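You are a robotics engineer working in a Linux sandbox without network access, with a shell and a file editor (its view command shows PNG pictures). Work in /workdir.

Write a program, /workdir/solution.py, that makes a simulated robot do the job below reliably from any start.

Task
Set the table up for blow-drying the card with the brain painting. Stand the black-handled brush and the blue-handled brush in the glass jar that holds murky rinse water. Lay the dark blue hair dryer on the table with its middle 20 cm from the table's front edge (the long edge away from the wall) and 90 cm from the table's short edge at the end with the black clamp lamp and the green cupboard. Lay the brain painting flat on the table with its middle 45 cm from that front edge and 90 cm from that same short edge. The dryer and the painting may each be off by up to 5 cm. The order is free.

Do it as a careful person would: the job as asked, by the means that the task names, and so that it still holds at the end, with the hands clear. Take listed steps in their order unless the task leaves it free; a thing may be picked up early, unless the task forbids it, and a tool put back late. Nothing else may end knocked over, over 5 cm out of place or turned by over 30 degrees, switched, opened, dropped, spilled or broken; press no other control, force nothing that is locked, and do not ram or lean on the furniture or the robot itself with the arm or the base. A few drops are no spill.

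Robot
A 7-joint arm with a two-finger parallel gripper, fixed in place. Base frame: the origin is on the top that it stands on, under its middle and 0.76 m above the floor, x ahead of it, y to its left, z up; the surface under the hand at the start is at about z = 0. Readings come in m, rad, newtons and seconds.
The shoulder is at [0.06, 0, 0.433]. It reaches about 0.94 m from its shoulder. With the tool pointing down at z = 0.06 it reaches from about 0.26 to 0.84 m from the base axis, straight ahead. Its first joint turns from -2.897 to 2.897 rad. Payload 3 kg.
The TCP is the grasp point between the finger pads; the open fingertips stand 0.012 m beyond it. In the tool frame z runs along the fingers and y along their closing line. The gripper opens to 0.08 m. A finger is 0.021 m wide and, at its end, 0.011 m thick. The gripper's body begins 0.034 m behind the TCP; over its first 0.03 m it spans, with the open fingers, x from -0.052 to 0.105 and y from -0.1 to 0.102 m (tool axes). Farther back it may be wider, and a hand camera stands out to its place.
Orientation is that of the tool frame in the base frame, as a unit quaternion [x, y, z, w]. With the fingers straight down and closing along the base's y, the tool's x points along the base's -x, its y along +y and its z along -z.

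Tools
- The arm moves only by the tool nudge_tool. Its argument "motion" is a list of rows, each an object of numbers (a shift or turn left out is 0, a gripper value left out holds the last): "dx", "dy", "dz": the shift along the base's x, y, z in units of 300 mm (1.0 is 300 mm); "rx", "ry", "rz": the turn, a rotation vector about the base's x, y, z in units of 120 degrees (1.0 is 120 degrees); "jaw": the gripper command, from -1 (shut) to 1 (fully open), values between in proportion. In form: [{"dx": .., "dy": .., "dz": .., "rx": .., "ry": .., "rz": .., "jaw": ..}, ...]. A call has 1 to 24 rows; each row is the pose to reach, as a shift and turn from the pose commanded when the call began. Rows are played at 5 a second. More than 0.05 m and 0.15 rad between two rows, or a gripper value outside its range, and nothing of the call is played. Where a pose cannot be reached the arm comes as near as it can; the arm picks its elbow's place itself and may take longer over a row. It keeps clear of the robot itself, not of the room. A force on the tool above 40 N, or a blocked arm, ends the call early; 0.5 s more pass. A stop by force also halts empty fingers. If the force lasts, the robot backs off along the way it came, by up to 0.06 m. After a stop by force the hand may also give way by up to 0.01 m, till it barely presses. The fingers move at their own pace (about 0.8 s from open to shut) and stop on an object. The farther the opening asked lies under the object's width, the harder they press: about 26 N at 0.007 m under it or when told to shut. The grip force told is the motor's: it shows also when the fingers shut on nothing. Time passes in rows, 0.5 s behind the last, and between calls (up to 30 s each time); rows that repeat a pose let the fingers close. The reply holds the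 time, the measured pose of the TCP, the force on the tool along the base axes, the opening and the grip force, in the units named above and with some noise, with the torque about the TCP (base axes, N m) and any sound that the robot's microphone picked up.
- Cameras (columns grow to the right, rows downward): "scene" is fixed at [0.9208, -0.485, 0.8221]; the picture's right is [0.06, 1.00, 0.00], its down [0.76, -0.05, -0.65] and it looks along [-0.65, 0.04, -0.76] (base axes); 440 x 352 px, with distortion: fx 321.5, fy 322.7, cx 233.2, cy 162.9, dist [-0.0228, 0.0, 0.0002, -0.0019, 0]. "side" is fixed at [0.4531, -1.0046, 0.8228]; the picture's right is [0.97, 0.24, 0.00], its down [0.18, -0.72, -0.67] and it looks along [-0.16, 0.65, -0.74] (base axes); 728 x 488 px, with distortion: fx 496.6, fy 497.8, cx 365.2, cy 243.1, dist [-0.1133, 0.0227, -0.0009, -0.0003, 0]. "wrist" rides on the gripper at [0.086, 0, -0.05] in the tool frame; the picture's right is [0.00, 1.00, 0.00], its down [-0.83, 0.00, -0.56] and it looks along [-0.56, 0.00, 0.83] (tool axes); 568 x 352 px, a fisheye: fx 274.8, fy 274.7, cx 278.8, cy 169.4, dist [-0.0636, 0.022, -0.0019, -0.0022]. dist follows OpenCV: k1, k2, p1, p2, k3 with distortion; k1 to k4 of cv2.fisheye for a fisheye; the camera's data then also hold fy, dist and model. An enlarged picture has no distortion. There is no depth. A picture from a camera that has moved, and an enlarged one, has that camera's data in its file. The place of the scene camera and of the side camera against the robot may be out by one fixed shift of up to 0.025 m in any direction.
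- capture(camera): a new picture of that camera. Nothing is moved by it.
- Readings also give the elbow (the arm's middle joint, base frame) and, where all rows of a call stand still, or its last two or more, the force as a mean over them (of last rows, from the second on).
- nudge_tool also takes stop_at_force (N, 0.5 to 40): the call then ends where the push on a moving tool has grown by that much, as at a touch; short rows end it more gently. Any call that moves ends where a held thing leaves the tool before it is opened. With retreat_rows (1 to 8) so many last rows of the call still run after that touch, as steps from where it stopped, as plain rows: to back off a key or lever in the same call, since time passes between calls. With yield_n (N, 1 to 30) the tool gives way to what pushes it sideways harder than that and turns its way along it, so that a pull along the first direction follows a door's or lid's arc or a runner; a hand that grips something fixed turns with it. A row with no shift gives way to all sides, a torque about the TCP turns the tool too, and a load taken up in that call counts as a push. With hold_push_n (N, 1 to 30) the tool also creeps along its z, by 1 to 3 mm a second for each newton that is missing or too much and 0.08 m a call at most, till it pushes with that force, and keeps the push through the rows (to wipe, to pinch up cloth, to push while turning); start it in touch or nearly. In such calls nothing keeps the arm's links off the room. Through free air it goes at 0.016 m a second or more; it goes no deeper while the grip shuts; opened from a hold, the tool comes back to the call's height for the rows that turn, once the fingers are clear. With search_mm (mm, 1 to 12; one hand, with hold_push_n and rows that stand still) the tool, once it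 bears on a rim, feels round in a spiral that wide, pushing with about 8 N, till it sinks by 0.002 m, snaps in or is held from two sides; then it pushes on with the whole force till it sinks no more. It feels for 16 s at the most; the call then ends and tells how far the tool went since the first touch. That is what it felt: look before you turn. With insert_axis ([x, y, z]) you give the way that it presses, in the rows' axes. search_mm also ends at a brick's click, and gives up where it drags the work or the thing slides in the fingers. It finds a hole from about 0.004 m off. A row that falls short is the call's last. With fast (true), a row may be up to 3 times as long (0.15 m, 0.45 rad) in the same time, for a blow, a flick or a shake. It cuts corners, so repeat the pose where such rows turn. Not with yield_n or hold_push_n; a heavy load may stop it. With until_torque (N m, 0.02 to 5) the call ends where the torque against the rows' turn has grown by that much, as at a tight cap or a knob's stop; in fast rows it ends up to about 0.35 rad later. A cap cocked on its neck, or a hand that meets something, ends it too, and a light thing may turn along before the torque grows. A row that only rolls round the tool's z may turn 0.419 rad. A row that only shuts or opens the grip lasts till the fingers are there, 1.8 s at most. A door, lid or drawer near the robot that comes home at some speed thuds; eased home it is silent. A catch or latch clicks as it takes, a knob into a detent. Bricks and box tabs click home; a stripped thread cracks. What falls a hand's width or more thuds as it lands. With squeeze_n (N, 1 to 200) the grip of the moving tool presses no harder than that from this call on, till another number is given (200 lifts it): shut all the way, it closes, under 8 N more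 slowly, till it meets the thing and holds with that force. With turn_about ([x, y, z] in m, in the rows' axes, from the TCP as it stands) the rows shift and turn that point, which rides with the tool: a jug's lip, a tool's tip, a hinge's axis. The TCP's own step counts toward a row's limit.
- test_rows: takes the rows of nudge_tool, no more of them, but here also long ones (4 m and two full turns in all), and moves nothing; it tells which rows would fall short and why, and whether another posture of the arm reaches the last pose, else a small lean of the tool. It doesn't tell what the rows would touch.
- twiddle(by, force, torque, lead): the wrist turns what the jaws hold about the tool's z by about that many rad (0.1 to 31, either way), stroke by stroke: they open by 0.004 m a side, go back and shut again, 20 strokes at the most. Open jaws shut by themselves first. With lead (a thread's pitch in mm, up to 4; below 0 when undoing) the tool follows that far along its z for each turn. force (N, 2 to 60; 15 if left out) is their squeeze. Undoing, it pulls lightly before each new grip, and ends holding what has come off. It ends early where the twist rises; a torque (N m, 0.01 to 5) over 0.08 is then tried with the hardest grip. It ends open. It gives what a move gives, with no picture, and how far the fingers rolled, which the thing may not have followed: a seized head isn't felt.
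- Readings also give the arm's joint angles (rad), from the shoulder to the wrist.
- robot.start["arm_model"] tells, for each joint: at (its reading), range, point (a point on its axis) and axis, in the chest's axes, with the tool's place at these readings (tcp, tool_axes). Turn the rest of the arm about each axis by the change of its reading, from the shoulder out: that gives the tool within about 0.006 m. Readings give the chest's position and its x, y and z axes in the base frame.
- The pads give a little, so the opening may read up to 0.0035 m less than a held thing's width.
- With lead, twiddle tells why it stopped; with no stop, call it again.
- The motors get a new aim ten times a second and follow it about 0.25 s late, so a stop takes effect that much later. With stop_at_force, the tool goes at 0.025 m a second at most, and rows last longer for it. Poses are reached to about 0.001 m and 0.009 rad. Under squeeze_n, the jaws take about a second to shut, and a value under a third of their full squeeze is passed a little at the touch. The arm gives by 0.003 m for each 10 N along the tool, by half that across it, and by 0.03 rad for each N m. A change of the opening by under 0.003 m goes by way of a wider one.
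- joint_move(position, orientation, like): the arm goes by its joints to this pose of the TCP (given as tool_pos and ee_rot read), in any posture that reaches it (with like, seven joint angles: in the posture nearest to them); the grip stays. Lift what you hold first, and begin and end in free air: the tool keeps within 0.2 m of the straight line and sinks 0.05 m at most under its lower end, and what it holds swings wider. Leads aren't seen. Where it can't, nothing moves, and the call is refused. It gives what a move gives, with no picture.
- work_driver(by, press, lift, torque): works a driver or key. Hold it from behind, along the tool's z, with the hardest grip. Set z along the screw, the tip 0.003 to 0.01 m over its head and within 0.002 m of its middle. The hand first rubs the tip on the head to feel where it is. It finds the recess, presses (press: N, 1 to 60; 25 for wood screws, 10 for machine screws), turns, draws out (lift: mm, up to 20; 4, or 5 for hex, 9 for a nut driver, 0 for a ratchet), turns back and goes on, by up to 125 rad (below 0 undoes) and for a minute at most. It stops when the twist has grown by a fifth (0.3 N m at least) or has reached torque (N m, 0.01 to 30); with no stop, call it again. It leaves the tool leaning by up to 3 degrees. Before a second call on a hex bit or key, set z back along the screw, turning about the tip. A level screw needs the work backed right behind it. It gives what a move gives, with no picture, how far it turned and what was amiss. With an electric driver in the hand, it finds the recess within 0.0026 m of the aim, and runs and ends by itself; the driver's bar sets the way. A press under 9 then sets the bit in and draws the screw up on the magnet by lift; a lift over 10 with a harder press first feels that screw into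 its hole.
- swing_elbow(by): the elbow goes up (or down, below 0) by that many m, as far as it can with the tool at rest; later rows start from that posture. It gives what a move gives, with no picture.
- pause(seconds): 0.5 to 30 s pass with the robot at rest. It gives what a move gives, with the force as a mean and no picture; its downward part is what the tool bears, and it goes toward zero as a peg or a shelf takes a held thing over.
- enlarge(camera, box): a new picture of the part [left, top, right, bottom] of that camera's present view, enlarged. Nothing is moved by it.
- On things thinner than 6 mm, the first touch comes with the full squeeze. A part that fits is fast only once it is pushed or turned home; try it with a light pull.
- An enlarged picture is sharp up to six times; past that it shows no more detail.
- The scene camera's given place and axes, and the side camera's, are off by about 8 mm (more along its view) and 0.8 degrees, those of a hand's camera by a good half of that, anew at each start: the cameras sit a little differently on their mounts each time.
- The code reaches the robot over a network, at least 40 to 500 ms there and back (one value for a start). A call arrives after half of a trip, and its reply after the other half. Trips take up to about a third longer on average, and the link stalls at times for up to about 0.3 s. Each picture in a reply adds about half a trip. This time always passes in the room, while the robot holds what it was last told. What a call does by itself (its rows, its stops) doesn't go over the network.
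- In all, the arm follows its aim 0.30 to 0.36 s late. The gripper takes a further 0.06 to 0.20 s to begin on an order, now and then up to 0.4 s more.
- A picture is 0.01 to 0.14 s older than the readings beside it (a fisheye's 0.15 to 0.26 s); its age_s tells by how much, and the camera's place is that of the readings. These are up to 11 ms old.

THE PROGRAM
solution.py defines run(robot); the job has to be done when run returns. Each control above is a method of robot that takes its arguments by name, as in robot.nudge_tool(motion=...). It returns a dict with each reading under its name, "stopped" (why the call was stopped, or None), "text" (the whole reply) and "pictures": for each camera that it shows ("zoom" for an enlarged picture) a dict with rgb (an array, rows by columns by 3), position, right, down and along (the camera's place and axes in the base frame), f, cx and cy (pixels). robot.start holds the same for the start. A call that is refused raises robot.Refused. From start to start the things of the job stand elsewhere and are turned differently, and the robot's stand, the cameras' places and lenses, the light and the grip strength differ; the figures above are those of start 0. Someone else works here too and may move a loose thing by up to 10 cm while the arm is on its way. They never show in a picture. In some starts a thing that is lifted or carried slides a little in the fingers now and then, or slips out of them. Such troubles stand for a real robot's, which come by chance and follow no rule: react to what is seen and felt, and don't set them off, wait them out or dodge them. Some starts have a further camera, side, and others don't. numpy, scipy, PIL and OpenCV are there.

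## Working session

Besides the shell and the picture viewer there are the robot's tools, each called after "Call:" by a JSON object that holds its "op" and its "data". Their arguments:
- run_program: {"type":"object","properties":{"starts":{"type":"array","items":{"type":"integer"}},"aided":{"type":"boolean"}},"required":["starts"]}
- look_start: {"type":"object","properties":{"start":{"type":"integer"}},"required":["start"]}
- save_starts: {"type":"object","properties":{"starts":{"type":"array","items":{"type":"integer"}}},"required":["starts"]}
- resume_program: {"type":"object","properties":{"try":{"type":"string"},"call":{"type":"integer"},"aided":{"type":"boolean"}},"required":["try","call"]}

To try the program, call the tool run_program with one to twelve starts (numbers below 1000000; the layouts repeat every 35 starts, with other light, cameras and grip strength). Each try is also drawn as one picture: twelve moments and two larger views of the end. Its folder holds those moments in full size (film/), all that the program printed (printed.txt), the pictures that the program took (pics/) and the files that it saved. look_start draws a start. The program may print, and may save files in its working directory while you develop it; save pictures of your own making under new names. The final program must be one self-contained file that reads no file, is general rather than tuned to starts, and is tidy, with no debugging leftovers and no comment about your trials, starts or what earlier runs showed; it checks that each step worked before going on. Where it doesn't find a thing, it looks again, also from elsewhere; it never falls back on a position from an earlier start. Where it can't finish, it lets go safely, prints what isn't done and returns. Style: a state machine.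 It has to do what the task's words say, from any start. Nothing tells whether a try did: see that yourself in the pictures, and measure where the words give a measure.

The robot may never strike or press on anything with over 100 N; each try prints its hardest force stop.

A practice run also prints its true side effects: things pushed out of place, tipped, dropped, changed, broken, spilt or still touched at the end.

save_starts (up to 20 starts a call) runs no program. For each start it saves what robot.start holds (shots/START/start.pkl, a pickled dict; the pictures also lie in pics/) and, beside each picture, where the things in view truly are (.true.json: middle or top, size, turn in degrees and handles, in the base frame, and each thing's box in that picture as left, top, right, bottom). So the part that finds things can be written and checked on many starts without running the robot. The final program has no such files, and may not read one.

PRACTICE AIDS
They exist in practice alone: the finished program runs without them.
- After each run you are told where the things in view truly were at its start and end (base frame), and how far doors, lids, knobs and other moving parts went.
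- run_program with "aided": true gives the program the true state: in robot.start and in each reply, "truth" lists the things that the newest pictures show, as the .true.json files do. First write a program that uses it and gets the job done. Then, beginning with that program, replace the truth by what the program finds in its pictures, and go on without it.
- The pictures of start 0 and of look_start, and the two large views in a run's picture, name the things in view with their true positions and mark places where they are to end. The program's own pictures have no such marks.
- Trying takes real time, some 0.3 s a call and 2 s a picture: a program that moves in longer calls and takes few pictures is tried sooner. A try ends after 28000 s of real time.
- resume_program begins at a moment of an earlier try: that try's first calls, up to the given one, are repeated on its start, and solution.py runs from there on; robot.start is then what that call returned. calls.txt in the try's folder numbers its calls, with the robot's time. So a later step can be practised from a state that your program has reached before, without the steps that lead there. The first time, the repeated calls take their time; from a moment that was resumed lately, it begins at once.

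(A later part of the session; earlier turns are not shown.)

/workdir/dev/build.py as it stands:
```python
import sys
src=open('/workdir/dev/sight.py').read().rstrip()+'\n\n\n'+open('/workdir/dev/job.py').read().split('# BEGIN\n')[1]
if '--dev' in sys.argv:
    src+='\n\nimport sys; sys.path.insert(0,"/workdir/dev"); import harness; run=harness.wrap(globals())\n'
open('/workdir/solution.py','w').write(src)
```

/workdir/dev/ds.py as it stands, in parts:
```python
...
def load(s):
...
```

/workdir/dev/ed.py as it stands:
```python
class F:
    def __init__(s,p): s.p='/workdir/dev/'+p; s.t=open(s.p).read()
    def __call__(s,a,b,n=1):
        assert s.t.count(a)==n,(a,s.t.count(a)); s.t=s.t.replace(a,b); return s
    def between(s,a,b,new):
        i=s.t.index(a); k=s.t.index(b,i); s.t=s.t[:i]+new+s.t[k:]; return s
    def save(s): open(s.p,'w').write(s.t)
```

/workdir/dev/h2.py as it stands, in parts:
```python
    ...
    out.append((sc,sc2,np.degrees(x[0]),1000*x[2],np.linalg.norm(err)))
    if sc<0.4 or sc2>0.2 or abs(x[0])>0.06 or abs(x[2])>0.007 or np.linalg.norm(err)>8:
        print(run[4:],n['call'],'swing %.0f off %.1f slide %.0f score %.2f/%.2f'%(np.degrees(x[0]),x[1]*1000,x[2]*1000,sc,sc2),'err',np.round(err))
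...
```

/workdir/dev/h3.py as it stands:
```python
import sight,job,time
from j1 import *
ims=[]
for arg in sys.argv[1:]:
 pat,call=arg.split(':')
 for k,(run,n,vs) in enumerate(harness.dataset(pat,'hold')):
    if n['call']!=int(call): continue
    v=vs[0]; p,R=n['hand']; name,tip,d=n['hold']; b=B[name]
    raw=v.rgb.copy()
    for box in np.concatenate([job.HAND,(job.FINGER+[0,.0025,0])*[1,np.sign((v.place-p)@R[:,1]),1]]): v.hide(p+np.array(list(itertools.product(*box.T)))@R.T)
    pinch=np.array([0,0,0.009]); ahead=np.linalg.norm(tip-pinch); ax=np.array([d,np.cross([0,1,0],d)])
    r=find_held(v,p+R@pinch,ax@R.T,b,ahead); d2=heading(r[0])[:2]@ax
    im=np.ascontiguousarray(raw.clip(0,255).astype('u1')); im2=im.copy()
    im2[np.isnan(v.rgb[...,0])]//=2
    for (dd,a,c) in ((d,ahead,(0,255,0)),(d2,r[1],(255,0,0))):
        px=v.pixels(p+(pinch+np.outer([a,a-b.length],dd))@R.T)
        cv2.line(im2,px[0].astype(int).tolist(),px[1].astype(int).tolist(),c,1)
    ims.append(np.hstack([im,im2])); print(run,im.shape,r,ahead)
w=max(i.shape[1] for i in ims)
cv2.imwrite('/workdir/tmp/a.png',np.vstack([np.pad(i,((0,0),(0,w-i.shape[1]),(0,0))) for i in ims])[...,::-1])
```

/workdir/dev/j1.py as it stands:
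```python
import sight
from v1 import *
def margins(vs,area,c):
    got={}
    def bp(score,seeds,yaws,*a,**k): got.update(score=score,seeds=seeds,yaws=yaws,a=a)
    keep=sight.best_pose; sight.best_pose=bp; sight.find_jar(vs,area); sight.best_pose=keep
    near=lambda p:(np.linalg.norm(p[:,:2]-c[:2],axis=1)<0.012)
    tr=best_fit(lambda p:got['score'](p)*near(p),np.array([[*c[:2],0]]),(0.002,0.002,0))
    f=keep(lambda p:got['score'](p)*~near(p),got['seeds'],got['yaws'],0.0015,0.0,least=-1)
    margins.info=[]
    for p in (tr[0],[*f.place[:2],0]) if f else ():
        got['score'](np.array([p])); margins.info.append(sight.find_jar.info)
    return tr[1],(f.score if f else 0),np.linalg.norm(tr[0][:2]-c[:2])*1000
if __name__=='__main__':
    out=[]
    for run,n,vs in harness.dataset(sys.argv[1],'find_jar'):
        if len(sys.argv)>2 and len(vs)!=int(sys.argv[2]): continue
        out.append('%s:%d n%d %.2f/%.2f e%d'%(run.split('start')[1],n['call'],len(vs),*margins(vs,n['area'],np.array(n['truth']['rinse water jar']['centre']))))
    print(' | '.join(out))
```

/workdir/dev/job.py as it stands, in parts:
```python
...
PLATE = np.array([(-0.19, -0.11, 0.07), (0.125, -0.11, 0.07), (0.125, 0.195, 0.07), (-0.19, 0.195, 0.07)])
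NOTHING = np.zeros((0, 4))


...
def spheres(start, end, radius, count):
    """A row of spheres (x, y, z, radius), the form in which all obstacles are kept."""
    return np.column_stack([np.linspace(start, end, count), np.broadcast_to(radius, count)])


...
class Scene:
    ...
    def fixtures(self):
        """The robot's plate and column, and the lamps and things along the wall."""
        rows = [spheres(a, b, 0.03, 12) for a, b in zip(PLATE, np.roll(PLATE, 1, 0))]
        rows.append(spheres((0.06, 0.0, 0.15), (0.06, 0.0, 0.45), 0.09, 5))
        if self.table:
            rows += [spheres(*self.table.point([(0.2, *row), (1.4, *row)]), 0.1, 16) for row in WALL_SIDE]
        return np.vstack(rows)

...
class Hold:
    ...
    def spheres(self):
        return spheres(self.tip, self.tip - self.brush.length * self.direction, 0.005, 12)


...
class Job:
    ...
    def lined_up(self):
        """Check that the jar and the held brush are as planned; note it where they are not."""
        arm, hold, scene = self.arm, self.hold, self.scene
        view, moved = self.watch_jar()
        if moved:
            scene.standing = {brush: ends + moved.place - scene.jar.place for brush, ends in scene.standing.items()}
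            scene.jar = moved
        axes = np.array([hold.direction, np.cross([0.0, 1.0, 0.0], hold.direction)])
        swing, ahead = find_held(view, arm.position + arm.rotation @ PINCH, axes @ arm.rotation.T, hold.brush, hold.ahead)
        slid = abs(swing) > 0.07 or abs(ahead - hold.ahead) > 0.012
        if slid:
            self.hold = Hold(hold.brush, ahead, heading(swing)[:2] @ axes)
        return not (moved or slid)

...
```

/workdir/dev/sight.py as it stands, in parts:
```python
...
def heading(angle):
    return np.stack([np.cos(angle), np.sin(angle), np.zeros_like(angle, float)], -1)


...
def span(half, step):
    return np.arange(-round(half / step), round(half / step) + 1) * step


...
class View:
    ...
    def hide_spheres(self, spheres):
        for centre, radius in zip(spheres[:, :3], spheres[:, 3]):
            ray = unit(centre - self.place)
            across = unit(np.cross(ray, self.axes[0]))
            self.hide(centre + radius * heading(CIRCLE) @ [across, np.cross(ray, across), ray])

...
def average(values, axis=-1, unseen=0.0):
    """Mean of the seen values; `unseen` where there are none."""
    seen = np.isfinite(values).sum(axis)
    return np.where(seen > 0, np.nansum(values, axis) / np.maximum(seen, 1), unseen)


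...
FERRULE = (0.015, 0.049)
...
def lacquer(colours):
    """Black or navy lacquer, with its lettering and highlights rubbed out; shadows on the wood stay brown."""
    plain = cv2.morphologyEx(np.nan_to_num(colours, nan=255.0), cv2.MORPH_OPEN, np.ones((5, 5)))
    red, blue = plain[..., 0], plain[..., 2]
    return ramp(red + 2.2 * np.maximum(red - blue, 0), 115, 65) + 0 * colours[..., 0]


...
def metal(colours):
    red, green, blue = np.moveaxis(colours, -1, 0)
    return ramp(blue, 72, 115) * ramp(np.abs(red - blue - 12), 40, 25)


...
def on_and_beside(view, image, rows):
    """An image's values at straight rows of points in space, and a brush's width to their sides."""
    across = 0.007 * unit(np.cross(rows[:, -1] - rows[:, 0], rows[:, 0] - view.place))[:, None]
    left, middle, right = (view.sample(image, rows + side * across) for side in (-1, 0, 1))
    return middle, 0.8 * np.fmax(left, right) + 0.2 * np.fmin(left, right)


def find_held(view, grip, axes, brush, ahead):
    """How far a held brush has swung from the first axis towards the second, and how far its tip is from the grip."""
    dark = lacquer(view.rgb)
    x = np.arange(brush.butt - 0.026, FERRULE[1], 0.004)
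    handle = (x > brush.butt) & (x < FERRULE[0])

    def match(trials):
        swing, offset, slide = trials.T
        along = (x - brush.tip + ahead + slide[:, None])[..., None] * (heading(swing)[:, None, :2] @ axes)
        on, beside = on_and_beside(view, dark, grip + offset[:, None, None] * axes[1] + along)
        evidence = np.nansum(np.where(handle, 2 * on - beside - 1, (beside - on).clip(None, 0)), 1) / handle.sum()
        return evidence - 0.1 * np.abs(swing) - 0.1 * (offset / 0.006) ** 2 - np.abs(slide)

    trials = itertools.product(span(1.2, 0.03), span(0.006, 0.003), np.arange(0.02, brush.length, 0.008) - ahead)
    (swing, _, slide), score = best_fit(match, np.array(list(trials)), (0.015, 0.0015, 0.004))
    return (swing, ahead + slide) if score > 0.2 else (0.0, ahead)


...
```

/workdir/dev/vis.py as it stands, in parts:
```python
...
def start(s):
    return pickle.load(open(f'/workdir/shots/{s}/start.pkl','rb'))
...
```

View /workdir/tmp/a.png

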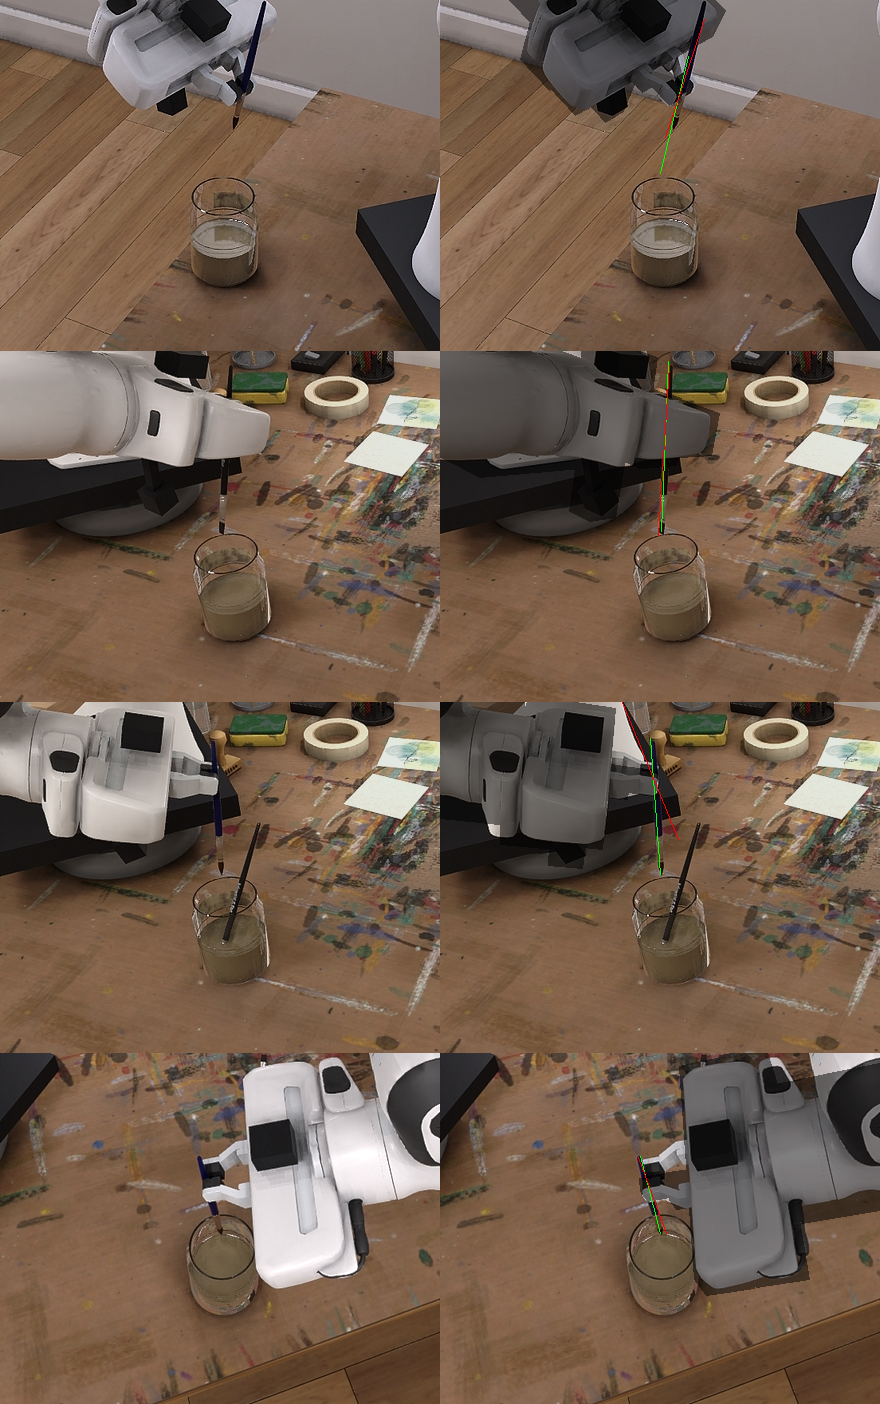

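```bash
cd /workdir/dev; python3 - <<'E'
from ed import F
F('sight.py').between("    dark = lacquer(view.rgb)\n    x = np.arange(brush.butt - 0.026","    trials = itertools.product(span(1.2",'''    dark, bright = lacquer(view.rgb), metal(view.rgb)
    x = np.arange(brush.butt - 0.026, FERRULE[1], 0.004)
    handle = (x > brush.butt) & (x < FERRULE[0])

    def match(trials):
        swing, offset, slide = trials.T
        along = (x - brush.tip + ahead + slide[:, None])[..., None] * (heading(swing)[:, None, :2] @ axes)
        rows = grip + offset[:, None, None] * axes[1] + along
        on, beside = on_and_beside(view, dark, rows)
        evidence = np.nansum(np.where(handle, 2 * on - beside - 1, (beside - on).clip(None, 0)), 1) / handle.sum()
        ferrule = average(np.subtract(*on_and_beside(view, bright, rows[:, x > FERRULE[0]])))
        return evidence + 0.4 * ferrule - 0.1 * np.abs(swing) - 0.1 * (offset / 0.006) ** 2 - np.abs(slide)

''').save()
E
sed -i 's/sc<0.4 or sc2>0.2 or abs(x\[0\])>0.06 or abs(x\[2\])>0.007/sc<0.45 or sc2>0.2 or abs(x[0])>0.06 or abs(x[2])>0.009/' h2.py; python3 h2.py '01[4-8]*'
```

```text
start20 79 swing 2 off -0.9 slide 5 score 0.67/0.26 err [-2. -0.  2.]
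start20 154 swing 0 off -2.1 slide 9 score 0.74/0.25 err [-4. -0.  1.]
start3 79 swing -4 off 3.8 slide 64 score 0.54/0.03 err [ 874. -256.  272.]
start31 79 swing 2 off -1.9 slide 3 score 0.38/0.17 err [-1.  0.  2.]
start31 133 swing -16 off -1.5 slide -87 score 0.50/0.29 err [83. -0. 30.]
start5 131 swing -38 off 5.2 slide 13 score 0.85/-0.09 err [ 1. -0. -7.]
start5 137 swing -5 off 2.8 slide 12 score 0.71/-0.03 err [ 2. -0. -6.]
start37 75 swing 11 off 6.8 slide -71 score 0.46/0.22 err [ 0. -0. -5.]
start55 84 swing -24 off 2.8 slide 6 score 0.77/0.10 err [-2.  0. -5.]
start55 87 swing -7 off 2.4 slide 7 score 0.65/0.01 err [-3.  0. -6.]
start65 83 swing 1 off -3.4 slide 11 score 0.63/-0.06 err [-11.  -0.   1.]
start65 219 swing 2 off -3.4 slide 14 score 0.70/0.29 err [-14.   1.  -0.]
start13 84 swing -5 off 3.2 slide 20 score 0.67/0.11 err [21.  0.  2.]
start14 177 swing 0 off 2.6 slide 10 score 0.90/0.09 err [ 1. -0.  0.]
start15 85 swing 2 off 0.2 slide 12 score 0.73/0.02 err [-7.  1.  1.]
start15 123 swing -26 off 3.9 slide 12 score 0.77/-0.01 err [-5. -0. -4.]
start15 129 swing -3 off 3.8 slide 13 score 0.74/-0.02 err [-5. -0. -5.]
start18 88 swing -9 off 3.2 slide -23 score 0.48/0.13 err [-19.   0.  13.]
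start24 90 swing -0 off -1.7 slide 4 score 0.45/0.09 err [-1. -0.  0.]
start46 90 swing 7 off 1.5 slide 0 score 0.49/-0.06 err [ 2.  1. -1.]
start46 184 swing -2 off 2.4 slide 7 score 0.72/-0.11 err [ 9. -0.  1.]
start28 119 swing 0 off -2.3 slide 10 score 0.85/-0.11 err [-2. -0.  0.]
start33 86 swing 3 off -0.8 slide 0 score 0.33/-0.07 err [-1.  0.  2.]
71 [[ 3.3000e-01  4.9000e-01  7.7000e-01  9.0000e-01  9.5000e-01]
 [-1.3000e-01 -8.0000e-02  2.0000e-02  1.8000e-01  2.9000e-01]
 [-3.8030e+01 -5.1600e+00 -2.1000e-01  1.7200e+00  1.1500e+01]
 [-8.7480e+01 -0.0000e+00  4.5200e+00  1.1520e+01  6.4000e+01]
 [ 3.2000e-01  1.1600e+00  2.6200e+00  7.7000e+00  9.5035e+02]] 0.9015777111053467
```

```bash
cd /workdir/dev; cp ../tmp/sight_v5.py sight.py; python3 - <<'E'
from ed import F
F('sight.py')("return middle, average(np.array([left, right]), 0)","return middle, 0.7 * np.fmax(left, right) + 0.3 * np.fmin(left, right)").save()
F('h2.py')("    fits=[]; bf","    v.hide_spheres(job.spheres((0.06, 0.0, 0.12), (0.06, 0.0, 0.45), 0.09, 6))\n    fits=[]; bf").save()
F('h3.py')("    pinch=np","    v.hide_spheres(job.spheres((0.06, 0.0, 0.12), (0.06, 0.0, 0.45), 0.09, 6))\n    pinch=np").save()
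E
python3 h2.py '01[4-8]*'; python3 h3.py '014_start31:133'
```

```text
start23 161 swing 0 off -3.0 slide 9 score 0.57/-0.11 err [-4. -0.  1.]
start3 79 swing -4 off 3.6 slide 65 score 0.55/0.04 err [ 872. -256.  272.]
start30 126 swing 1 off 0.4 slide 4 score 0.44/-0.09 err [ 2. -0.  1.]
start30 179 swing 0 off -0.4 slide 7 score 0.39/0.00 err [-1.  1.  1.]
start31 79 swing 2 off -2.3 slide 4 score 0.25/0.06 err [-2.  0.  2.]
start31 133 swing 2 off -2.3 slide 5 score 0.30/0.10 err [-4.  0.  1.]
start5 131 swing -39 off 4.9 slide 12 score 0.51/-0.12 err [ 2. -0. -7.]
start5 137 swing -4 off 3.2 slide 12 score 0.65/-0.10 err [ 1. -0. -5.]
start37 75 swing -1 off -5.1 slide -65 score 0.30/-0.03 err [-6. -0.  0.]
start55 84 swing -24 off 2.8 slide 6 score 0.66/0.05 err [-1.  0. -5.]
start55 87 swing -8 off 2.1 slide 5 score 0.64/-0.01 err [-0.  0. -5.]
start65 83 swing 1 off -3.4 slide 11 score 0.66/-0.10 err [-11.  -0.   1.]
start65 219 swing 1 off -3.8 slide 11 score 0.71/-0.08 err [-11.   1.  -1.]
start12 138 swing 1 off -3.6 slide 10 score 0.86/-0.03 err [-6.  0.  1.]
start14 177 swing -0 off 2.1 slide 11 score 0.85/0.00 err [ 3. -0.  0.]
start15 123 swing -28 off 3.8 slide 8 score 0.70/-0.01 err [ 0. -0. -4.]
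start15 129 swing -3 off 3.8 slide 13 score 0.68/-0.02 err [-5. -0. -5.]
start46 90 swing 7 off 3.8 slide -8 score 0.50/-0.11 err [-5.  0.  1.]
start28 119 swing -0 off -2.4 slide 11 score 0.85/-0.13 err [-3. -0. -0.]
start33 86 swing 2 off -0.8 slide 2 score 0.35/-0.07 err [-2.  0.  1.]
71 [[ 2.5000e-01  4.9000e-01  7.6000e-01  8.8000e-01  9.4000e-01]
 [-1.5000e-01 -1.2000e-01 -7.0000e-02  5.0000e-02  1.1000e-01]
 [-3.8670e+01 -2.1500e+00  0.0000e+00  1.3900e+00  6.5500e+00]
 [-6.4520e+01  4.8000e-01  4.0000e+00  1.0520e+01  6.5480e+01]
 [ 3.8000e-01  1.1100e+00  2.8300e+00  6.1500e+00  9.4895e+02]] 0.7004797458648682
014_start31 (351, 440, 3) (np.float64(0.0318), np.float64(0.12848)) 0.123
```

View /workdir/tmp/a.png

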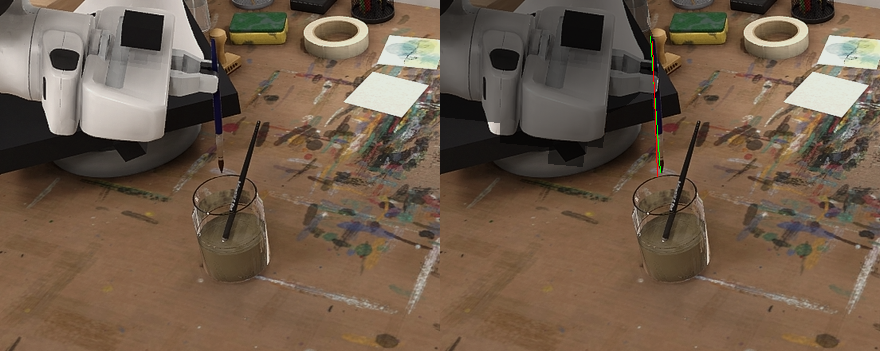

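```bash
cd /workdir/dev; python3 - <<'E'
from ed import F
import re
s=F('sight.py'); s.t=re.sub(r'\n +if len\(poses\)==1: find_\w+\.info=.*','',s.t); s.save()
F('job.py')('''        rows.append(spheres((0.06, 0.0, 0.15), (0.06, 0.0, 0.45), 0.09, 5))
''','')('''        rows = [spheres(a, b, 0.03, 12) for a, b in zip(PLATE, np.roll(PLATE, 1, 0))]
''','''        rows = [COLUMN, *(spheres(a, b, 0.03, 12) for a, b in zip(PLATE, np.roll(PLATE, 1, 0)))]
''')('''NOTHING = np.zeros((0, 4))
''','''COLUMN = np.array([(0.06, 0.0, z, 0.09) for z in np.linspace(0.14, 0.45, 6)])
NOTHING = np.zeros((0, 4))
''')('''        axes = np.array([hold.direction, np.cross([0.0, 1.0, 0.0], hold.direction)])
''','''        view.hide_spheres(COLUMN)
        axes = np.array([hold.direction, np.cross([0.0, 1.0, 0.0], hold.direction)])
''')("abs(ahead - hold.ahead) > 0.012","abs(ahead - hold.ahead) > 0.018").save()
E
sed -i 's/spheres((0.06, 0.0, 0.12), (0.06, 0.0, 0.45), 0.09, 6)/COLUMN/' h2.py h3.py; python3 h3.py '014_start31:133'; python3 build.py; cd ..; grep -n "info\|harness\|open(" solution.py; awk 'length>125' solution.py | wc -l; python3 -m pyflakes solution.py; python3 -c "import solution"; cp solution.py tmp/sol_v6.py
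```

```text
014_start31 (351, 440, 3) (np.float64(-0.013049999999999999), np.float64(0.127)) 0.123
7
python3.13: No module named pyflakes
```

Call:
{"op": "run_program", "data": {"starts": [70,71,74,75,77,80]}}

```text
start 70: the program ran to its end; ended at 564 s after 362 calls; force stops 0; side effects: none; picture: runs/019_start70/film.png
truly, at the start (base frame, m): flat brush middle [0.368, -0.551, 0.004], turned -45.0 degrees; rinse water jar middle [0.14, -0.452, 0.053], turned -116.0 degrees; round brush middle [0.256, -0.674, 0.004], turned 161.0 degrees; hair dryer middle [0.492, -0.438, 0.046], turned 66.0 degrees; work table front strip top [0.265, -0.654, 0.0], turned -45.0 degrees; brain painting middle [0.553, -0.32, 0.001]
truly, at the end (base frame, m): flat brush middle [0.161, -0.448, 0.089], turned -123.0 degrees; rinse water jar middle [0.14, -0.452, 0.053], turned -116.0 degrees; round brush middle [0.148, -0.447, 0.076], turned -136.0 degrees; hair dryer middle [0.395, -0.676, 0.046], turned 53.0 degrees; work table front strip top [0.265, -0.654, 0.0], turned -45.0 degrees; brain painting middle [0.566, -0.494, 0.001]; paint-stained table middle top [0.439, -0.368, 0.0], turned -45.0 degrees; dryer filter lid middle [0.406, -0.543, 0.047], turned to -0.0 degrees (shut 0.0, open 110.0); cool shot button middle [0.403, -0.643, 0.031], slid to -0.0 (shut 0.0, open 0.004); dryer speed switch middle [0.438, -0.64, 0.045], slid to -0.0 (shut 0.0, open 0.016); dryer heat switch middle [0.456, -0.649, 0.041], slid to 0.016 (shut 0.0, open 0.016)
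truly, parts that move: cool shot button slides from 0 (shut) to 4 (open) mm: -0 at the start, -0 to -0 on the way, -0 at the end; dryer filter lid turns from 0 (shut) to 110 (open) degrees: -0 at the start, -0 to -0 on the way, -0 at the end; dryer speed switch slides from 0 (shut) to 16 (open) mm: -0 at the start, -0 to -0 on the way, -0 at the end; dryer heat switch slides from 0 (shut) to 16 (open) mm: 16 at the start, 16 to 16 on the way, 16 at the end; white lamp head turns from -25 (shut) to 40 (open) degrees: -0 at the start, -0 to -0 on the way, -0 at the end; black lamp head turns from -25 (shut) to 40 (open) degrees: -0 at the start, -0 to -0 on the way, -0 at the end
Done.

start 71: the program ran to its end; ended at 466 s after 253 calls; force stops 0; side effects: none; picture: runs/019_start71/film.png
truly, at the start (base frame, m): flat brush middle [0.261, -0.404, 0.004], turned -92.0 degrees; rinse water jar middle [0.016, -0.469, 0.053], turned -43.0 degrees; round brush middle [0.198, -0.628, 0.004], turned -36.0 degrees; hair dryer middle [0.521, -0.44, 0.046], turned 133.0 degrees; work table front strip top [0.265, -0.654, 0.0], turned -45.0 degrees; brain painting middle [0.553, -0.32, 0.001]; paint-stained table middle top [0.439, -0.368, 0.0], turned -45.0 degrees; black lamp head middle [0.442, -0.039, 0.422], turned to -0.0 degrees (shut -25.0, open 40.0); dryer heat switch middle [0.504, -0.375, 0.041], slid to 0.016 (shut 0.0, open 0.016); dryer filter lid middle [0.392, -0.407, 0.047], turned to -0.0 degrees (shut 0.0, open 110.0); white lamp head middle [0.846, -0.311, 0.442], turned to -0.0 degrees (shut -25.0, open 40.0); indigo paint pan middle [0.516, -0.128, 0.008], turned -43.0 degrees; violet paint pan middle [0.534, -0.144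, 0.008], turned -43.0 degrees; sap green paint pan middle [0.552, -0.161, 0.008], turned -43.0 degrees; burnt sienna paint pan middle [0.57, -0.178, 0.008], turned -43.0 degrees; speckled paint box middle [0.561, -0.165, 0.009], turned -43.0 degrees
truly, at the end (base frame, m): flat brush middle [0.039, -0.473, 0.093], turned -160.0 degrees; rinse water jar middle [0.016, -0.469, 0.053], turned -43.0 degrees; round brush middle [0.035, -0.466, 0.082], turned -166.0 degrees; hair dryer middle [0.393, -0.678, 0.046], turned 51.0 degrees; work table front strip top [0.265, -0.654, 0.0], turned -45.0 degrees; brain painting middle [0.564, -0.496, 0.001]; paint-stained table middle top [0.439, -0.368, 0.0], turned -45.0 degrees
truly, parts that move: black lamp head turns from -25 (shut) to 40 (open) degrees: -0 at the start, -0 to -0 on the way, -0 at the end; dryer heat switch slides from 0 (shut) to 16 (open) mm: 16 at the start, 16 to 16 on the way, 16 at the end; dryer filter lid turns from 0 (shut) to 110 (open) degrees: -0 at the start, -0 to -0 on the way, -0 at the end; white lamp head turns from -25 (shut) to 40 (open) degrees: -0 at the start, -0 to -0 on the way, -0 at the end; cool shot button slides from 0 (shut) to 4 (open) mm: -0 at the start, -0 to -0 on the way, -0 at the end; dryer speed switch slides from 0 (shut) to 16 (open) mm: -0 at the start, -0 to -0 on the way, -0 at the end
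Done.

start 74: the program ran to its end; ended at 419 s after 267 calls; force stops 0; side effects: none; picture: runs/019_start74/film.png
truly, at the start (base frame, m): flat brush middle [0.368, -0.552, 0.004], turned -45.0 degrees; rinse water jar middle [0.087, -0.317, 0.053], turned 87.0 degrees; round brush middle [0.223, -0.604, 0.004], turned 0.0 degrees; hair dryer middle [0.57, -0.502, 0.046], turned -176.0 degrees; work table front strip top [0.265, -0.654, 0.0], turned -45.0 degrees; brain painting middle [0.553, -0.32, 0.001]; paint-stained table middle top [0.438, -0.368, 0.0], turned -45.0 degrees; black lamp head middle [0.442, -0.039, 0.422], turned to -0.0 degrees (shut -25.0, open 40.0); dryer filter lid middle [0.463, -0.58, 0.047], turned to -0.0 degrees (shut 0.0, open 110.0); sap green paint pan middle [0.552, -0.161, 0.008], turned -43.0 degrees; burnt sienna paint pan middle [0.57, -0.178, 0.008], turned -43.0 degrees; violet paint pan middle [0.534, -0.145, 0.008], turned -43.0 degrees; lamp black paint pan middle [0.588, -0.195, 0.008], turned -43.0 degrees; speckled paint box middle [0.561, -0.165, 0.009], turned -43.0 degrees; indigo paint pan middle [0.516, -0.128, 0.008], turned -43.0 degrees; viridian paint pan middle [0.623, -0.228, 0.008], turned -43.0 degrees
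truly, at the end (base frame, m): flat brush middle [0.073, -0.308, 0.087], turned -58.0 degrees; rinse water jar middle [0.087, -0.317, 0.053], turned 88.0 degrees; round brush middle [0.079, -0.297, 0.084], turned -68.0 degrees; hair dryer middle [0.395, -0.674, 0.047], turned 51.0 degrees; work table front strip top [0.265, -0.654, 0.0], turned -45.0 degrees; brain painting middle [0.563, -0.5, 0.001]; paint-stained table middle top [0.438, -0.368, 0.0], turned -45.0 degrees
truly, parts that move: black lamp head turns from -25 (shut) to 40 (open) degrees: -0 at the start, -0 to -0 on the way, -0 at the end; dryer filter lid turns from 0 (shut) to 110 (open) degrees: -0 at the start, -0 to -0 on the way, -0 at the end; dryer speed switch slides from 0 (shut) to 16 (open) mm: -0 at the start, -0 to -0 on the way, -0 at the end; dryer heat switch slides from 0 (shut) to 16 (open) mm: 16 at the start, 16 to 16 on the way, 16 at the end; white lamp head turns from -25 (shut) to 40 (open) degrees: -0 at the start, -0 to -0 on the way, -0 at the end; cool shot button slides from 0 (shut) to 4 (open) mm: -0 at the start, -0 to -0 on the way, -0 at the end
Done.

start 75: the program ran to its end; ended at 769 s after 380 calls; force stops 0; side effects: none; picture: runs/019_start75/film.png
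truly, at the start (base frame, m): flat brush middle [0.308, -0.404, 0.004], turned 180.0 degrees; rinse water jar middle [-0.001, -0.356, 0.053], turned -135.0 degrees; round brush middle [0.446, -0.721, 0.004], turned 95.0 degrees; hair dryer middle [0.578, -0.513, 0.047], turned 176.0 degrees; work table front strip top [0.265, -0.654, 0.0], turned -45.0 degrees; brain painting middle [0.553, -0.32, 0.001]; paint-stained table middle top [0.438, -0.368, 0.0], turned -45.0 degrees
truly, at the end (base frame, m): flat brush middle [0.023, -0.365, 0.095], turned -167.0 degrees; rinse water jar middle [-0.001, -0.356, 0.053], turned -135.0 degrees; round brush middle [0.018, -0.355, 0.082], turned 178.0 degrees; hair dryer middle [0.399, -0.671, 0.047], turned 51.0 degrees; work table front strip top [0.265, -0.654, 0.0], turned -45.0 degrees; brain painting middle [0.569, -0.491, 0.001]; paint-stained table middle top [0.438, -0.368, 0.0], turned -45.0 degrees
truly, parts that move: dryer filter lid turns from 0 (shut) to 110 (open) degrees: -0 at the start, -0 to -0 on the way, -0 at the end; dryer speed switch slides from 0 (shut) to 16 (open) mm: -0 at the start, -0 to -0 on the way, -0 at the end; dryer heat switch slides from 0 (shut) to 16 (open) mm: 16 at the start, 16 to 16 on the way, 16 at the end; white lamp head turns from -25 (shut) to 40 (open) degrees: -0 at the start, -0 to -0 on the way, -0 at the end; cool shot button slides from 0 (shut) to 4 (open) mm: -0 at the start, -0 to -0 on the way, -0 at the end; black lamp head turns from -25 (shut) to 40 (open) degrees: -0 at the start, -0 to -0 on the way, -0 at the end
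Done.

start 77: the program ran to its end; ended at 510 s after 316 calls; force stops 0; side effects: none; picture: runs/019_start77/film.png
truly, at the start (base frame, m): flat brush middle [0.299, -0.382, 0.004], turned -179.0 degrees; rinse water jar middle [0.011, -0.429, 0.053], turned -6.0 degrees; round brush middle [0.245, -0.624, 0.004], turned 79.0 degrees; hair dryer middle [0.561, -0.725, 0.046], turned 49.0 degrees; work table front strip top [0.265, -0.654, 0.0], turned -45.0 degrees; brain painting middle [0.553, -0.32, 0.001]; paint-stained table middle top [0.439, -0.368, 0.0], turned -45.0 degrees; black lamp head middle [0.442, -0.039, 0.422], turned to -0.0 degrees (shut -25.0, open 40.0); violet paint pan middle [0.534, -0.144, 0.008], turned -43.0 degrees; indigo paint pan middle [0.516, -0.128, 0.008], turned -43.0 degrees; sap green paint pan middle [0.552, -0.161, 0.008], turned -43.0 degrees; burnt sienna paint pan middle [0.57, -0.178, 0.008], turned -43.0 degrees; speckled paint box middle [0.561, -0.165, 0.009], turned -43.0 degrees; lamp black paint pan middle [0.588, -0.195, 0.008], turned -43.0 degrees; magenta paint pan middle [0.558, -0.118, 0.008], turned -43.0 degrees; cobalt blue paint pan middle [0.54, -0.102, 0.008], turned -43.0 degrees
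truly, at the end (base frame, m): flat brush middle [0.035, -0.437, 0.094], turned -155.0 degrees; rinse water jar middle [0.011, -0.429, 0.053], turned -6.0 degrees; round brush middle [0.021, -0.431, 0.076], turned -169.0 degrees; hair dryer middle [0.396, -0.677, 0.046], turned 52.0 degrees; work table front strip top [0.265, -0.654, 0.0], turned -45.0 degrees; brain painting middle [0.569, -0.49, 0.001]; paint-stained table middle top [0.439, -0.368, 0.0], turned -45.0 degrees
truly, parts that move: black lamp head turns from -25 (shut) to 40 (open) degrees: -0 at the start, -0 to -0 on the way, -0 at the end; dryer filter lid turns from 0 (shut) to 110 (open) degrees: -0 at the start, -0 to -0 on the way, -0 at the end; cool shot button slides from 0 (shut) to 4 (open) mm: -0 at the start, -0 to -0 on the way, -0 at the end; dryer speed switch slides from 0 (shut) to 16 (open) mm: -0 at the start, -0 to -0 on the way, -0 at the end; dryer heat switch slides from 0 (shut) to 16 (open) mm: 16 at the start, 16 to 16 on the way, 16 at the end; white lamp head turns from -25 (shut) to 40 (open) degrees: -0 at the start, -0 to -0 on the way, -0 at the end
GRASP_BRUSH: a motion ended early (stopped in row 9: the held thing left the tool; the commanded pose is now the measured one)
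Done.

start 80: the program ran to its end; ended at 396 s after 257 calls; force stops 0; side effects: none; picture: runs/019_start80/film.png
truly, at the start (base frame, m): flat brush middle [0.277, -0.344, 0.004], turned 75.0 degrees; rinse water jar middle [0.079, -0.346, 0.053], turned 103.0 degrees; round brush middle [0.168, -0.597, 0.004], turned -127.0 degrees; hair dryer middle [0.563, -0.457, 0.046], turned -131.0 degrees; work table front strip top [0.265, -0.654, 0.0], turned -45.0 degrees; brain painting middle [0.553, -0.32, 0.001]; paint-stained table middle top [0.439, -0.368, 0.0], turned -45.0 degrees; dryer heat switch middle [0.5, -0.48, 0.041], slid to 0.016 (shut 0.0, open 0.016); dryer speed switch middle [0.517, -0.49, 0.045], slid to -0.0 (shut 0.0, open 0.016); black lamp head middle [0.442, -0.039, 0.422], turned to -0.0 degrees (shut -25.0, open 40.0); dryer filter lid middle [0.542, -0.589, 0.047], turned to -0.0 degrees (shut 0.0, open 110.0); burnt sienna paint pan middle [0.57, -0.178, 0.008], turned -43.0 degrees; sap green paint pan middle [0.552, -0.161, 0.008], turned -43.0 degrees; lamp black paint pan middle [0.588, -0.195, 0.008], turned -43.0 degrees; violet paint pan middle [0.534, -0.144, 0.008], turned -43.0 degrees; speckled paint box middle [0.561, -0.165, 0.009], turned -43.0 degrees
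truly, at the end (base frame, m): flat brush middle [0.063, -0.338, 0.087], turned -52.0 degrees; rinse water jar middle [0.079, -0.346, 0.053], turned 103.0 degrees; round brush middle [0.065, -0.328, 0.085], turned -51.0 degrees; hair dryer middle [0.392, -0.679, 0.046], turned 23.0 degrees; work table front strip top [0.265, -0.654, 0.0], turned -45.0 degrees; brain painting middle [0.571, -0.492, 0.001]; paint-stained table middle top [0.439, -0.368, 0.0], turned -45.0 degrees
truly, parts that move: dryer heat switch slides from 0 (shut) to 16 (open) mm: 16 at the start, 16 to 16 on the way, 16 at the end; dryer speed switch slides from 0 (shut) to 16 (open) mm: -0 at the start, -0 to -0 on the way, -0 at the end; black lamp head turns from -25 (shut) to 40 (open) degrees: -0 at the start, -0.9 to -0 on the way, -0.9 at the end; dryer filter lid turns from 0 (shut) to 110 (open) degrees: -0 at the start, -0 to -0 on the way, -0 at the end; cool shot button slides from 0 (shut) to 4 (open) mm: -0 at the start, -0 to -0 on the way, -0 at the end; white lamp head turns from -25 (shut) to 40 (open) degrees: -0 at the start, -0 to -0 on the way, -0 at the end
Done.
```

```bash
cd /workdir; ls runs/019_start80 runs/019_start80/film; head -60 runs/019_start80/calls.txt | cut -c1-220; cat dev/calls.py
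```

```text
runs/019_start80:
calls.txt
film
film.png
pics
printed.txt
solution.py

runs/019_start80/film:
00_0s.png
01_25s.png
02_42s.png
03_70s.png
04_102s.png
05_121s.png
06_151s.png
07_179s.png
08_224s.png
09_282s.png
10_333s.png
11_396s.png
1 1.7 s nudge_tool
2 3.8 s joint_move
3 4.8 s pause
4 4.8 s capture
5 7.1 s joint_move
6 8.1 s joint_move
7 9.1 s pause
8 9.2 s capture
9 11.3 s joint_move
10 13.2 s joint_move
11 14.2 s pause
12 14.2 s capture
13 16.1 s joint_move
14 17.1 s pause
15 17.2 s capture
16 18.7 s joint_move
17 19.8 s pause
18 19.8 s capture
19 24.9 s joint_move
20 26.0 s pause
21 26.0 s capture
22 28.2 s joint_move
23 29.2 s joint_move
24 30.3 s pause
25 30.3 s capture
26 33.8 s joint_move
27 35.1 s joint_move
28 36.2 s pause
29 36.2 s capture
30 36.3 s enlarge
31 38.7 s joint_move
32 39.8 s pause
33 39.8 s capture
34 40.0 s enlarge
35 42.2 s joint_move
36 44.0 s joint_move
37 45.9 s joint_move
38 47.7 s joint_move
39 49.5 s joint_move
40 50.8 s joint_move
41 51.8 s pause
42 51.9 s capture
43 52.0 s enlarge
44 54.7 s joint_move
45 56.2 s joint_move
46 57.3 s pause
47 57.4 s capture
48 57.5 s enlarge
49 59.8 s joint_move
50 61.8 s joint_move
51 63.0 s joint_move
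52 64.1 s pause
53 64.1 s capture
54 64.2 s enlarge
55 69.9 s joint_move
56 71.9 s joint_move
57 73.0 s pause
58 73.0 s capture
59 73.1 s enlarge
60 75.9 s joint_move
import sys,pickle,numpy as np
d=pickle.load(open(sys.argv[1]+'/rec.pkl','rb')); prev=0
for i,c in enumerate(d['calls'],1):
    r=c.get('rep',{}); 
    if int(sys.argv[2])<=i<=int(sys.argv[3]):
        kw={k:(len(v) if k=='motion' else v) for k,v in c['kw'].items() if k not in('position','orientation','like')}
        print(i,c['name'][:7],kw,'dt %.1f'%(r.get('clock',prev)-prev),r.get('tool_pos',''),r.get('force',''),r.get('opening',''),(r.get('stopped') or c.get('refused') or '')[:60], r.get('joint angles','') if len(sys.argv)>4 else '')
    prev=r.get('clock',prev)
```

View /workdir/runs/019_start80/film.png

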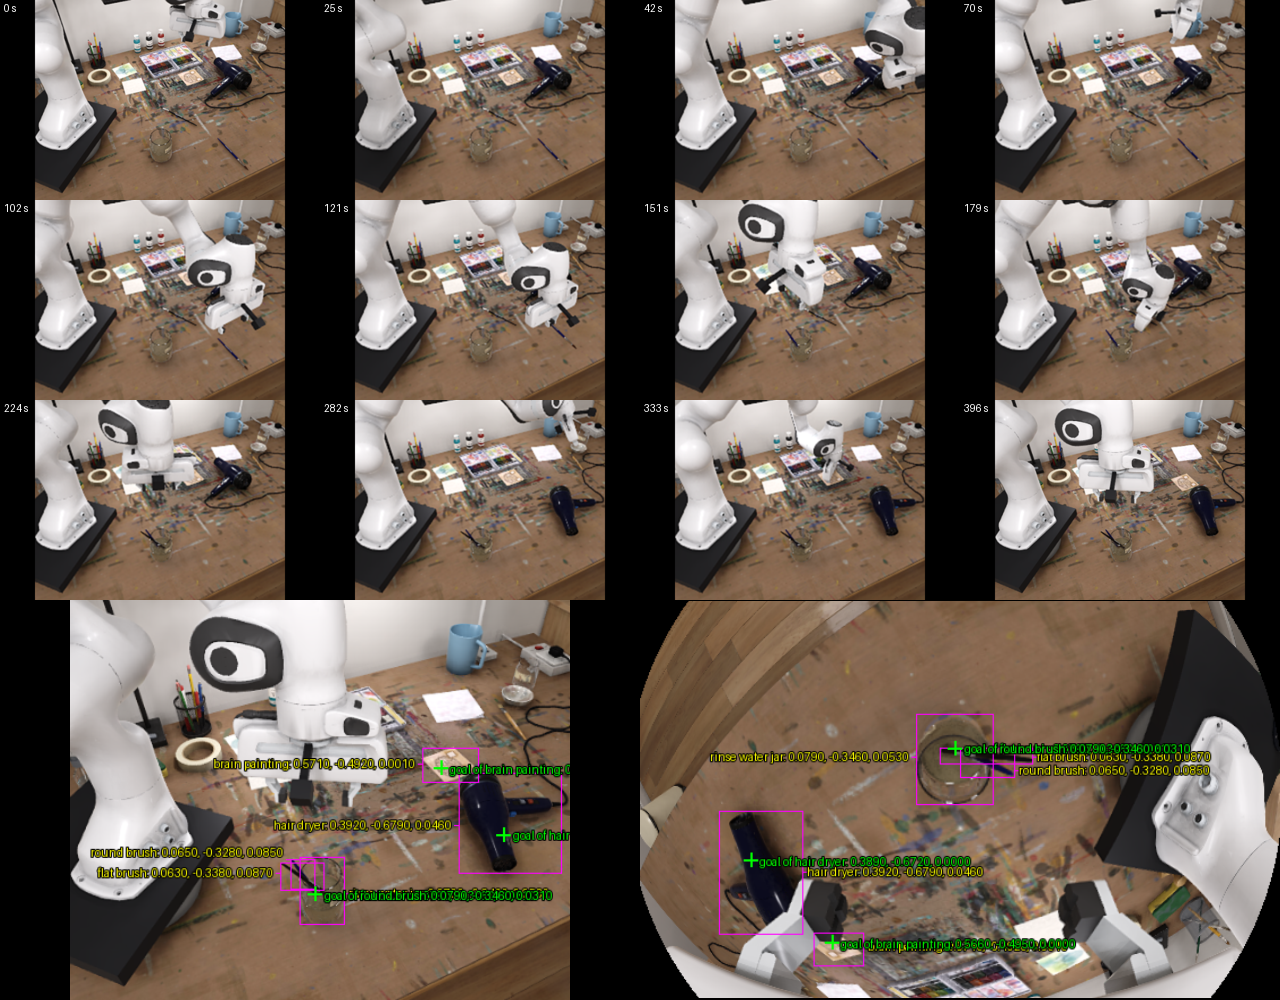

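Call:
{"op": "look_start", "data": {"start": 80}}

```text
clock: 0.0
tool_pos: [0.3873, -0.372, 0.3175]
ee_rot: [-0.001, 1.0, 0.0, 0.0]
force: [-0.2, 0.4, 0.5]
wrist_torque: [-0.03, 0.01, 0.0]
opening: 0.0799
grasp_force: 0.0
joint angles: [-0.848, 0.007, -0.002, 2.382, 0.0, 0.752, -0.85]
elbow: [0.1164, -0.0618, 0.7485]
chest position: [0.0, 0.0001, 0.4329]
chest axes: [[1.0, 0.0004, 0.0], [-0.0004, 1.0, 0.0], [0.0, 0.0, 1.0]]
pictures: runs/020_start80/pics/000_scene.png, runs/020_start80/pics/000_wrist.png, runs/020_start80/pics/000_side.png
```

```bash
cd /workdir; python3 - <<'E'
import pickle,glob,numpy as np
for s in range(35):
    d=pickle.load(open(f'shots/{s}/start.pkl','rb'))
    p=np.array(d['tool_pos']); print(s,np.round(p,2),'az %.0f'%np.degrees(np.arctan2(p[1],p[0])),np.round(d['elbow'],2))
E
echo 'def run(robot): print(robot.start["tool_pos"], robot.start["elbow"], robot.start["joint angles"])' > solution.py
```

```text
0 [-0.03 -0.48  0.34] az -93 [ 0.05 -0.07  0.75]
1 [ 0.42 -0.25  0.43] az -31 [ 0.01 -0.04  0.76]
2 [0.2  0.35 0.32] az 60 [ 0.05 -0.02  0.76]
3 [ 0.13 -0.43  0.35] az -73 [ 0.06 -0.01  0.76]
4 [ 0.35 -0.4   0.42] az -49 [ 0.08 -0.02  0.76]
5 [ 0.26 -0.4   0.32] az -57 [ 0.08 -0.04  0.76]
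6 [ 0.26 -0.46  0.36] az -60 [ 0.09 -0.06  0.75]
7 [ 0.41 -0.26  0.37] az -32 [ 0.06 -0.    0.76]
8 [ 0.42 -0.25  0.35] az -31 [ 0.06 -0.01  0.76]
9 [-0.08 -0.55  0.36] az -98 [ 0.03 -0.12  0.74]
10 [ 0.38 -0.27  0.38] az -35 [0.04 0.02 0.76]
11 [ 0.28 -0.48  0.37] az -60 [ 0.1  -0.08  0.75]
12 [ 0.37 -0.23  0.36] az -32 [0.02 0.03 0.76]
13 [ 0.41 -0.25  0.39] az -32 [-0.01 -0.1   0.73]
14 [ 0.24 -0.35  0.42] az -55 [0.03 0.05 0.76]
15 [ 0.08 -0.44  0.32] az -79 [ 0.06 -0.04  0.76]
16 [0.53 0.07 0.38] az 8 [0.09 0.01 0.76]
17 [ 0.66 -0.14  0.39] az -12 [ 0.21 -0.03  0.73]
18 [ 0.66 -0.11  0.35] az -10 [ 0.22 -0.03  0.71]
19 [0.39 0.3  0.41] az 37 [ 0.05 -0.    0.76]
20 [ 0.66 -0.1   0.38] az -8 [ 0.21 -0.02  0.72]
21 [0.1  0.45 0.37] az 77 [0.05 0.01 0.76]
22 [ 0.05 -0.54  0.37] az -84 [ 0.06 -0.1   0.75]
23 [ 0.18 -0.34  0.36] az -62 [0.03 0.07 0.75]
24 [ 0.32 -0.3   0.41] az -43 [0.02 0.04 0.76]
25 [-0.01 -0.5   0.36] az -91 [ 0.05 -0.06  0.75]
26 [0.38 0.17 0.41] az 24 [-0.03 -0.05  0.74]
27 [ 0.29 -0.33  0.41] az -49 [0.03 0.05 0.75]
28 [ 0.63 -0.22  0.4 ] az -19 [ 0.2  -0.05  0.72]
29 [-0.04 -0.41  0.41] az -96 [0.07 0.03 0.76]
30 [ 0.37 -0.25  0.36] az -33 [0.03 0.02 0.76]
31 [ 0.64 -0.2   0.35] az -17 [ 0.22 -0.05  0.72]
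32 [ 0.06 -0.46  0.36] az -82 [ 0.06 -0.03  0.76]
33 [ 0.66 -0.11  0.4 ] az -10 [ 0.21 -0.03  0.72]
34 [ 0.34 -0.31  0.39] az -42 [0.04 0.02 0.76]
```

Call:
{"op": "resume_program", "data": {"try": "runs/019_start80", "call": 72}}

```text
start 80: the program ran to its end; ended at 102 s after 0 calls; force stops 0; side effects: none; picture: runs/021_start80/film.png
truly, at the start (base frame, m): flat brush middle [0.277, -0.344, 0.004], turned 75.0 degrees; rinse water jar middle [0.079, -0.346, 0.053], turned 103.0 degrees; round brush middle [0.168, -0.597, 0.004], turned -127.0 degrees; hair dryer middle [0.563, -0.457, 0.046], turned -131.0 degrees; work table front strip top [0.265, -0.654, 0.0], turned -45.0 degrees; brain painting middle [0.553, -0.32, 0.001]; paint-stained table middle top [0.439, -0.368, 0.0], turned -45.0 degrees; dryer heat switch middle [0.5, -0.48, 0.041], slid to 0.016 (shut 0.0, open 0.016); dryer speed switch middle [0.517, -0.49, 0.045], slid to -0.0 (shut 0.0, open 0.016); black lamp head middle [0.442, -0.039, 0.422], turned to -0.0 degrees (shut -25.0, open 40.0); dryer filter lid middle [0.542, -0.589, 0.047], turned to -0.0 degrees (shut 0.0, open 110.0); burnt sienna paint pan middle [0.57, -0.178, 0.008], turned -43.0 degrees; sap green paint pan middle [0.552, -0.161, 0.008], turned -43.0 degrees; lamp black paint pan middle [0.588, -0.195, 0.008], turned -43.0 degrees; violet paint pan middle [0.534, -0.144, 0.008], turned -43.0 degrees; speckled paint box middle [0.561, -0.165, 0.009], turned -43.0 degrees
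truly, at the end (base frame, m): flat brush middle [0.277, -0.344, 0.004], turned 75.0 degrees; rinse water jar middle [0.079, -0.346, 0.053], turned 103.0 degrees; round brush middle [0.168, -0.597, 0.004], turned -127.0 degrees; hair dryer middle [0.563, -0.457, 0.046], turned -131.0 degrees; work table front strip top [0.265, -0.654, 0.0], turned -45.0 degrees; brain painting middle [0.553, -0.32, 0.001]; paint-stained table middle top [0.439, -0.368, 0.0], turned -45.0 degrees; dryer heat switch middle [0.5, -0.48, 0.041], slid to 0.016 (shut 0.0, open 0.016); dryer speed switch middle [0.517, -0.49, 0.045], slid to -0.0 (shut 0.0, open 0.016); dryer filter lid middle [0.542, -0.589, 0.047], turned to -0.0 degrees (shut 0.0, open 110.0)
truly, parts that move: dryer heat switch slides from 0 (shut) to 16 (open) mm: 16 at the start, 16 to 16 on the way, 16 at the end; dryer speed switch slides from 0 (shut) to 16 (open) mm: -0 at the start, -0 to -0 on the way, -0 at the end; black lamp head turns from -25 (shut) to 40 (open) degrees: -0 at the start, -0 to -0 on the way, -0 at the end; dryer filter lid turns from 0 (shut) to 110 (open) degrees: -0 at the start, -0 to -0 on the way, -0 at the end; white lamp head turns from -25 (shut) to 40 (open) degrees: -0 at the start, -0 to -0 on the way, -0 at the end
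[0.1402, -0.5717, 0.1991] [0.102, -0.1995, 0.6874] [-1.33, 0.424, -0.093, 2.196, -0.206, 0.419, -2.117]
```

```bash
cd /workdir; python3 dev/build.py --dev; python3 - <<'E'
import json,glob
seen=set()
for f in sorted(glob.glob('shots/*/pics/*true.json')+glob.glob('shots/*/*true.json')):
    d=json.load(open(f))
    for t in (d if isinstance(d,list) else d.get('things',d.get('truth',[]))):
        if 'lamp' in t['name'] and 'paint' not in t['name'] and (t['name'],round(t.get('centre',t.get('top'))[1],1)) not in seen:
            seen.add((t['name'],round(t.get('centre',t.get('top'))[1],1))); print(f,t)
E
```

```text
shots/1/pics/000_scene.true.json {'name': 'black lamp head', 'centre': [0.442, -0.039, 0.422], 'handles': [[0.414, -0.067, 0.422]], 'moves': 'turns', 'axis': [-0.71, 0.71, 0.0], 'pivot': [0.477, -0.004, 0.422], 'now': -0.0, 'shut_open': [-25.0, 40.0], 'box': [367, 28, 420, 69]}
shots/1/pics/000_scene.true.json {'name': 'white lamp head', 'centre': [0.846, -0.311, 0.442], 'handles': [[0.817, -0.339, 0.442]], 'moves': 'turns', 'axis': [-0.71, 0.71, 0.0], 'pivot': [0.881, -0.276, 0.442], 'now': -0.0, 'shut_open': [-25.0, 40.0]}
shots/2/pics/000_scene.true.json {'name': 'black lamp head', 'centre': [-0.102, 0.301, 0.422], 'handles': [[-0.074, 0.272, 0.422]], 'moves': 'turns', 'axis': [-0.71, -0.71, 0.0], 'pivot': [-0.138, 0.336, 0.422], 'now': -0.0, 'shut_open': [-25.0, 40.0]}
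shots/21/pics/000_scene.true.json {'name': 'white lamp head', 'centre': [0.17, 0.704, 0.442], 'handles': [[0.198, 0.676, 0.442]], 'moves': 'turns', 'axis': [-0.71, -0.71, 0.0], 'pivot': [0.135, 0.74, 0.442], 'now': -0.0, 'shut_open': [-25.0, 40.0], 'box': [449, 148, 471, 241]}
```

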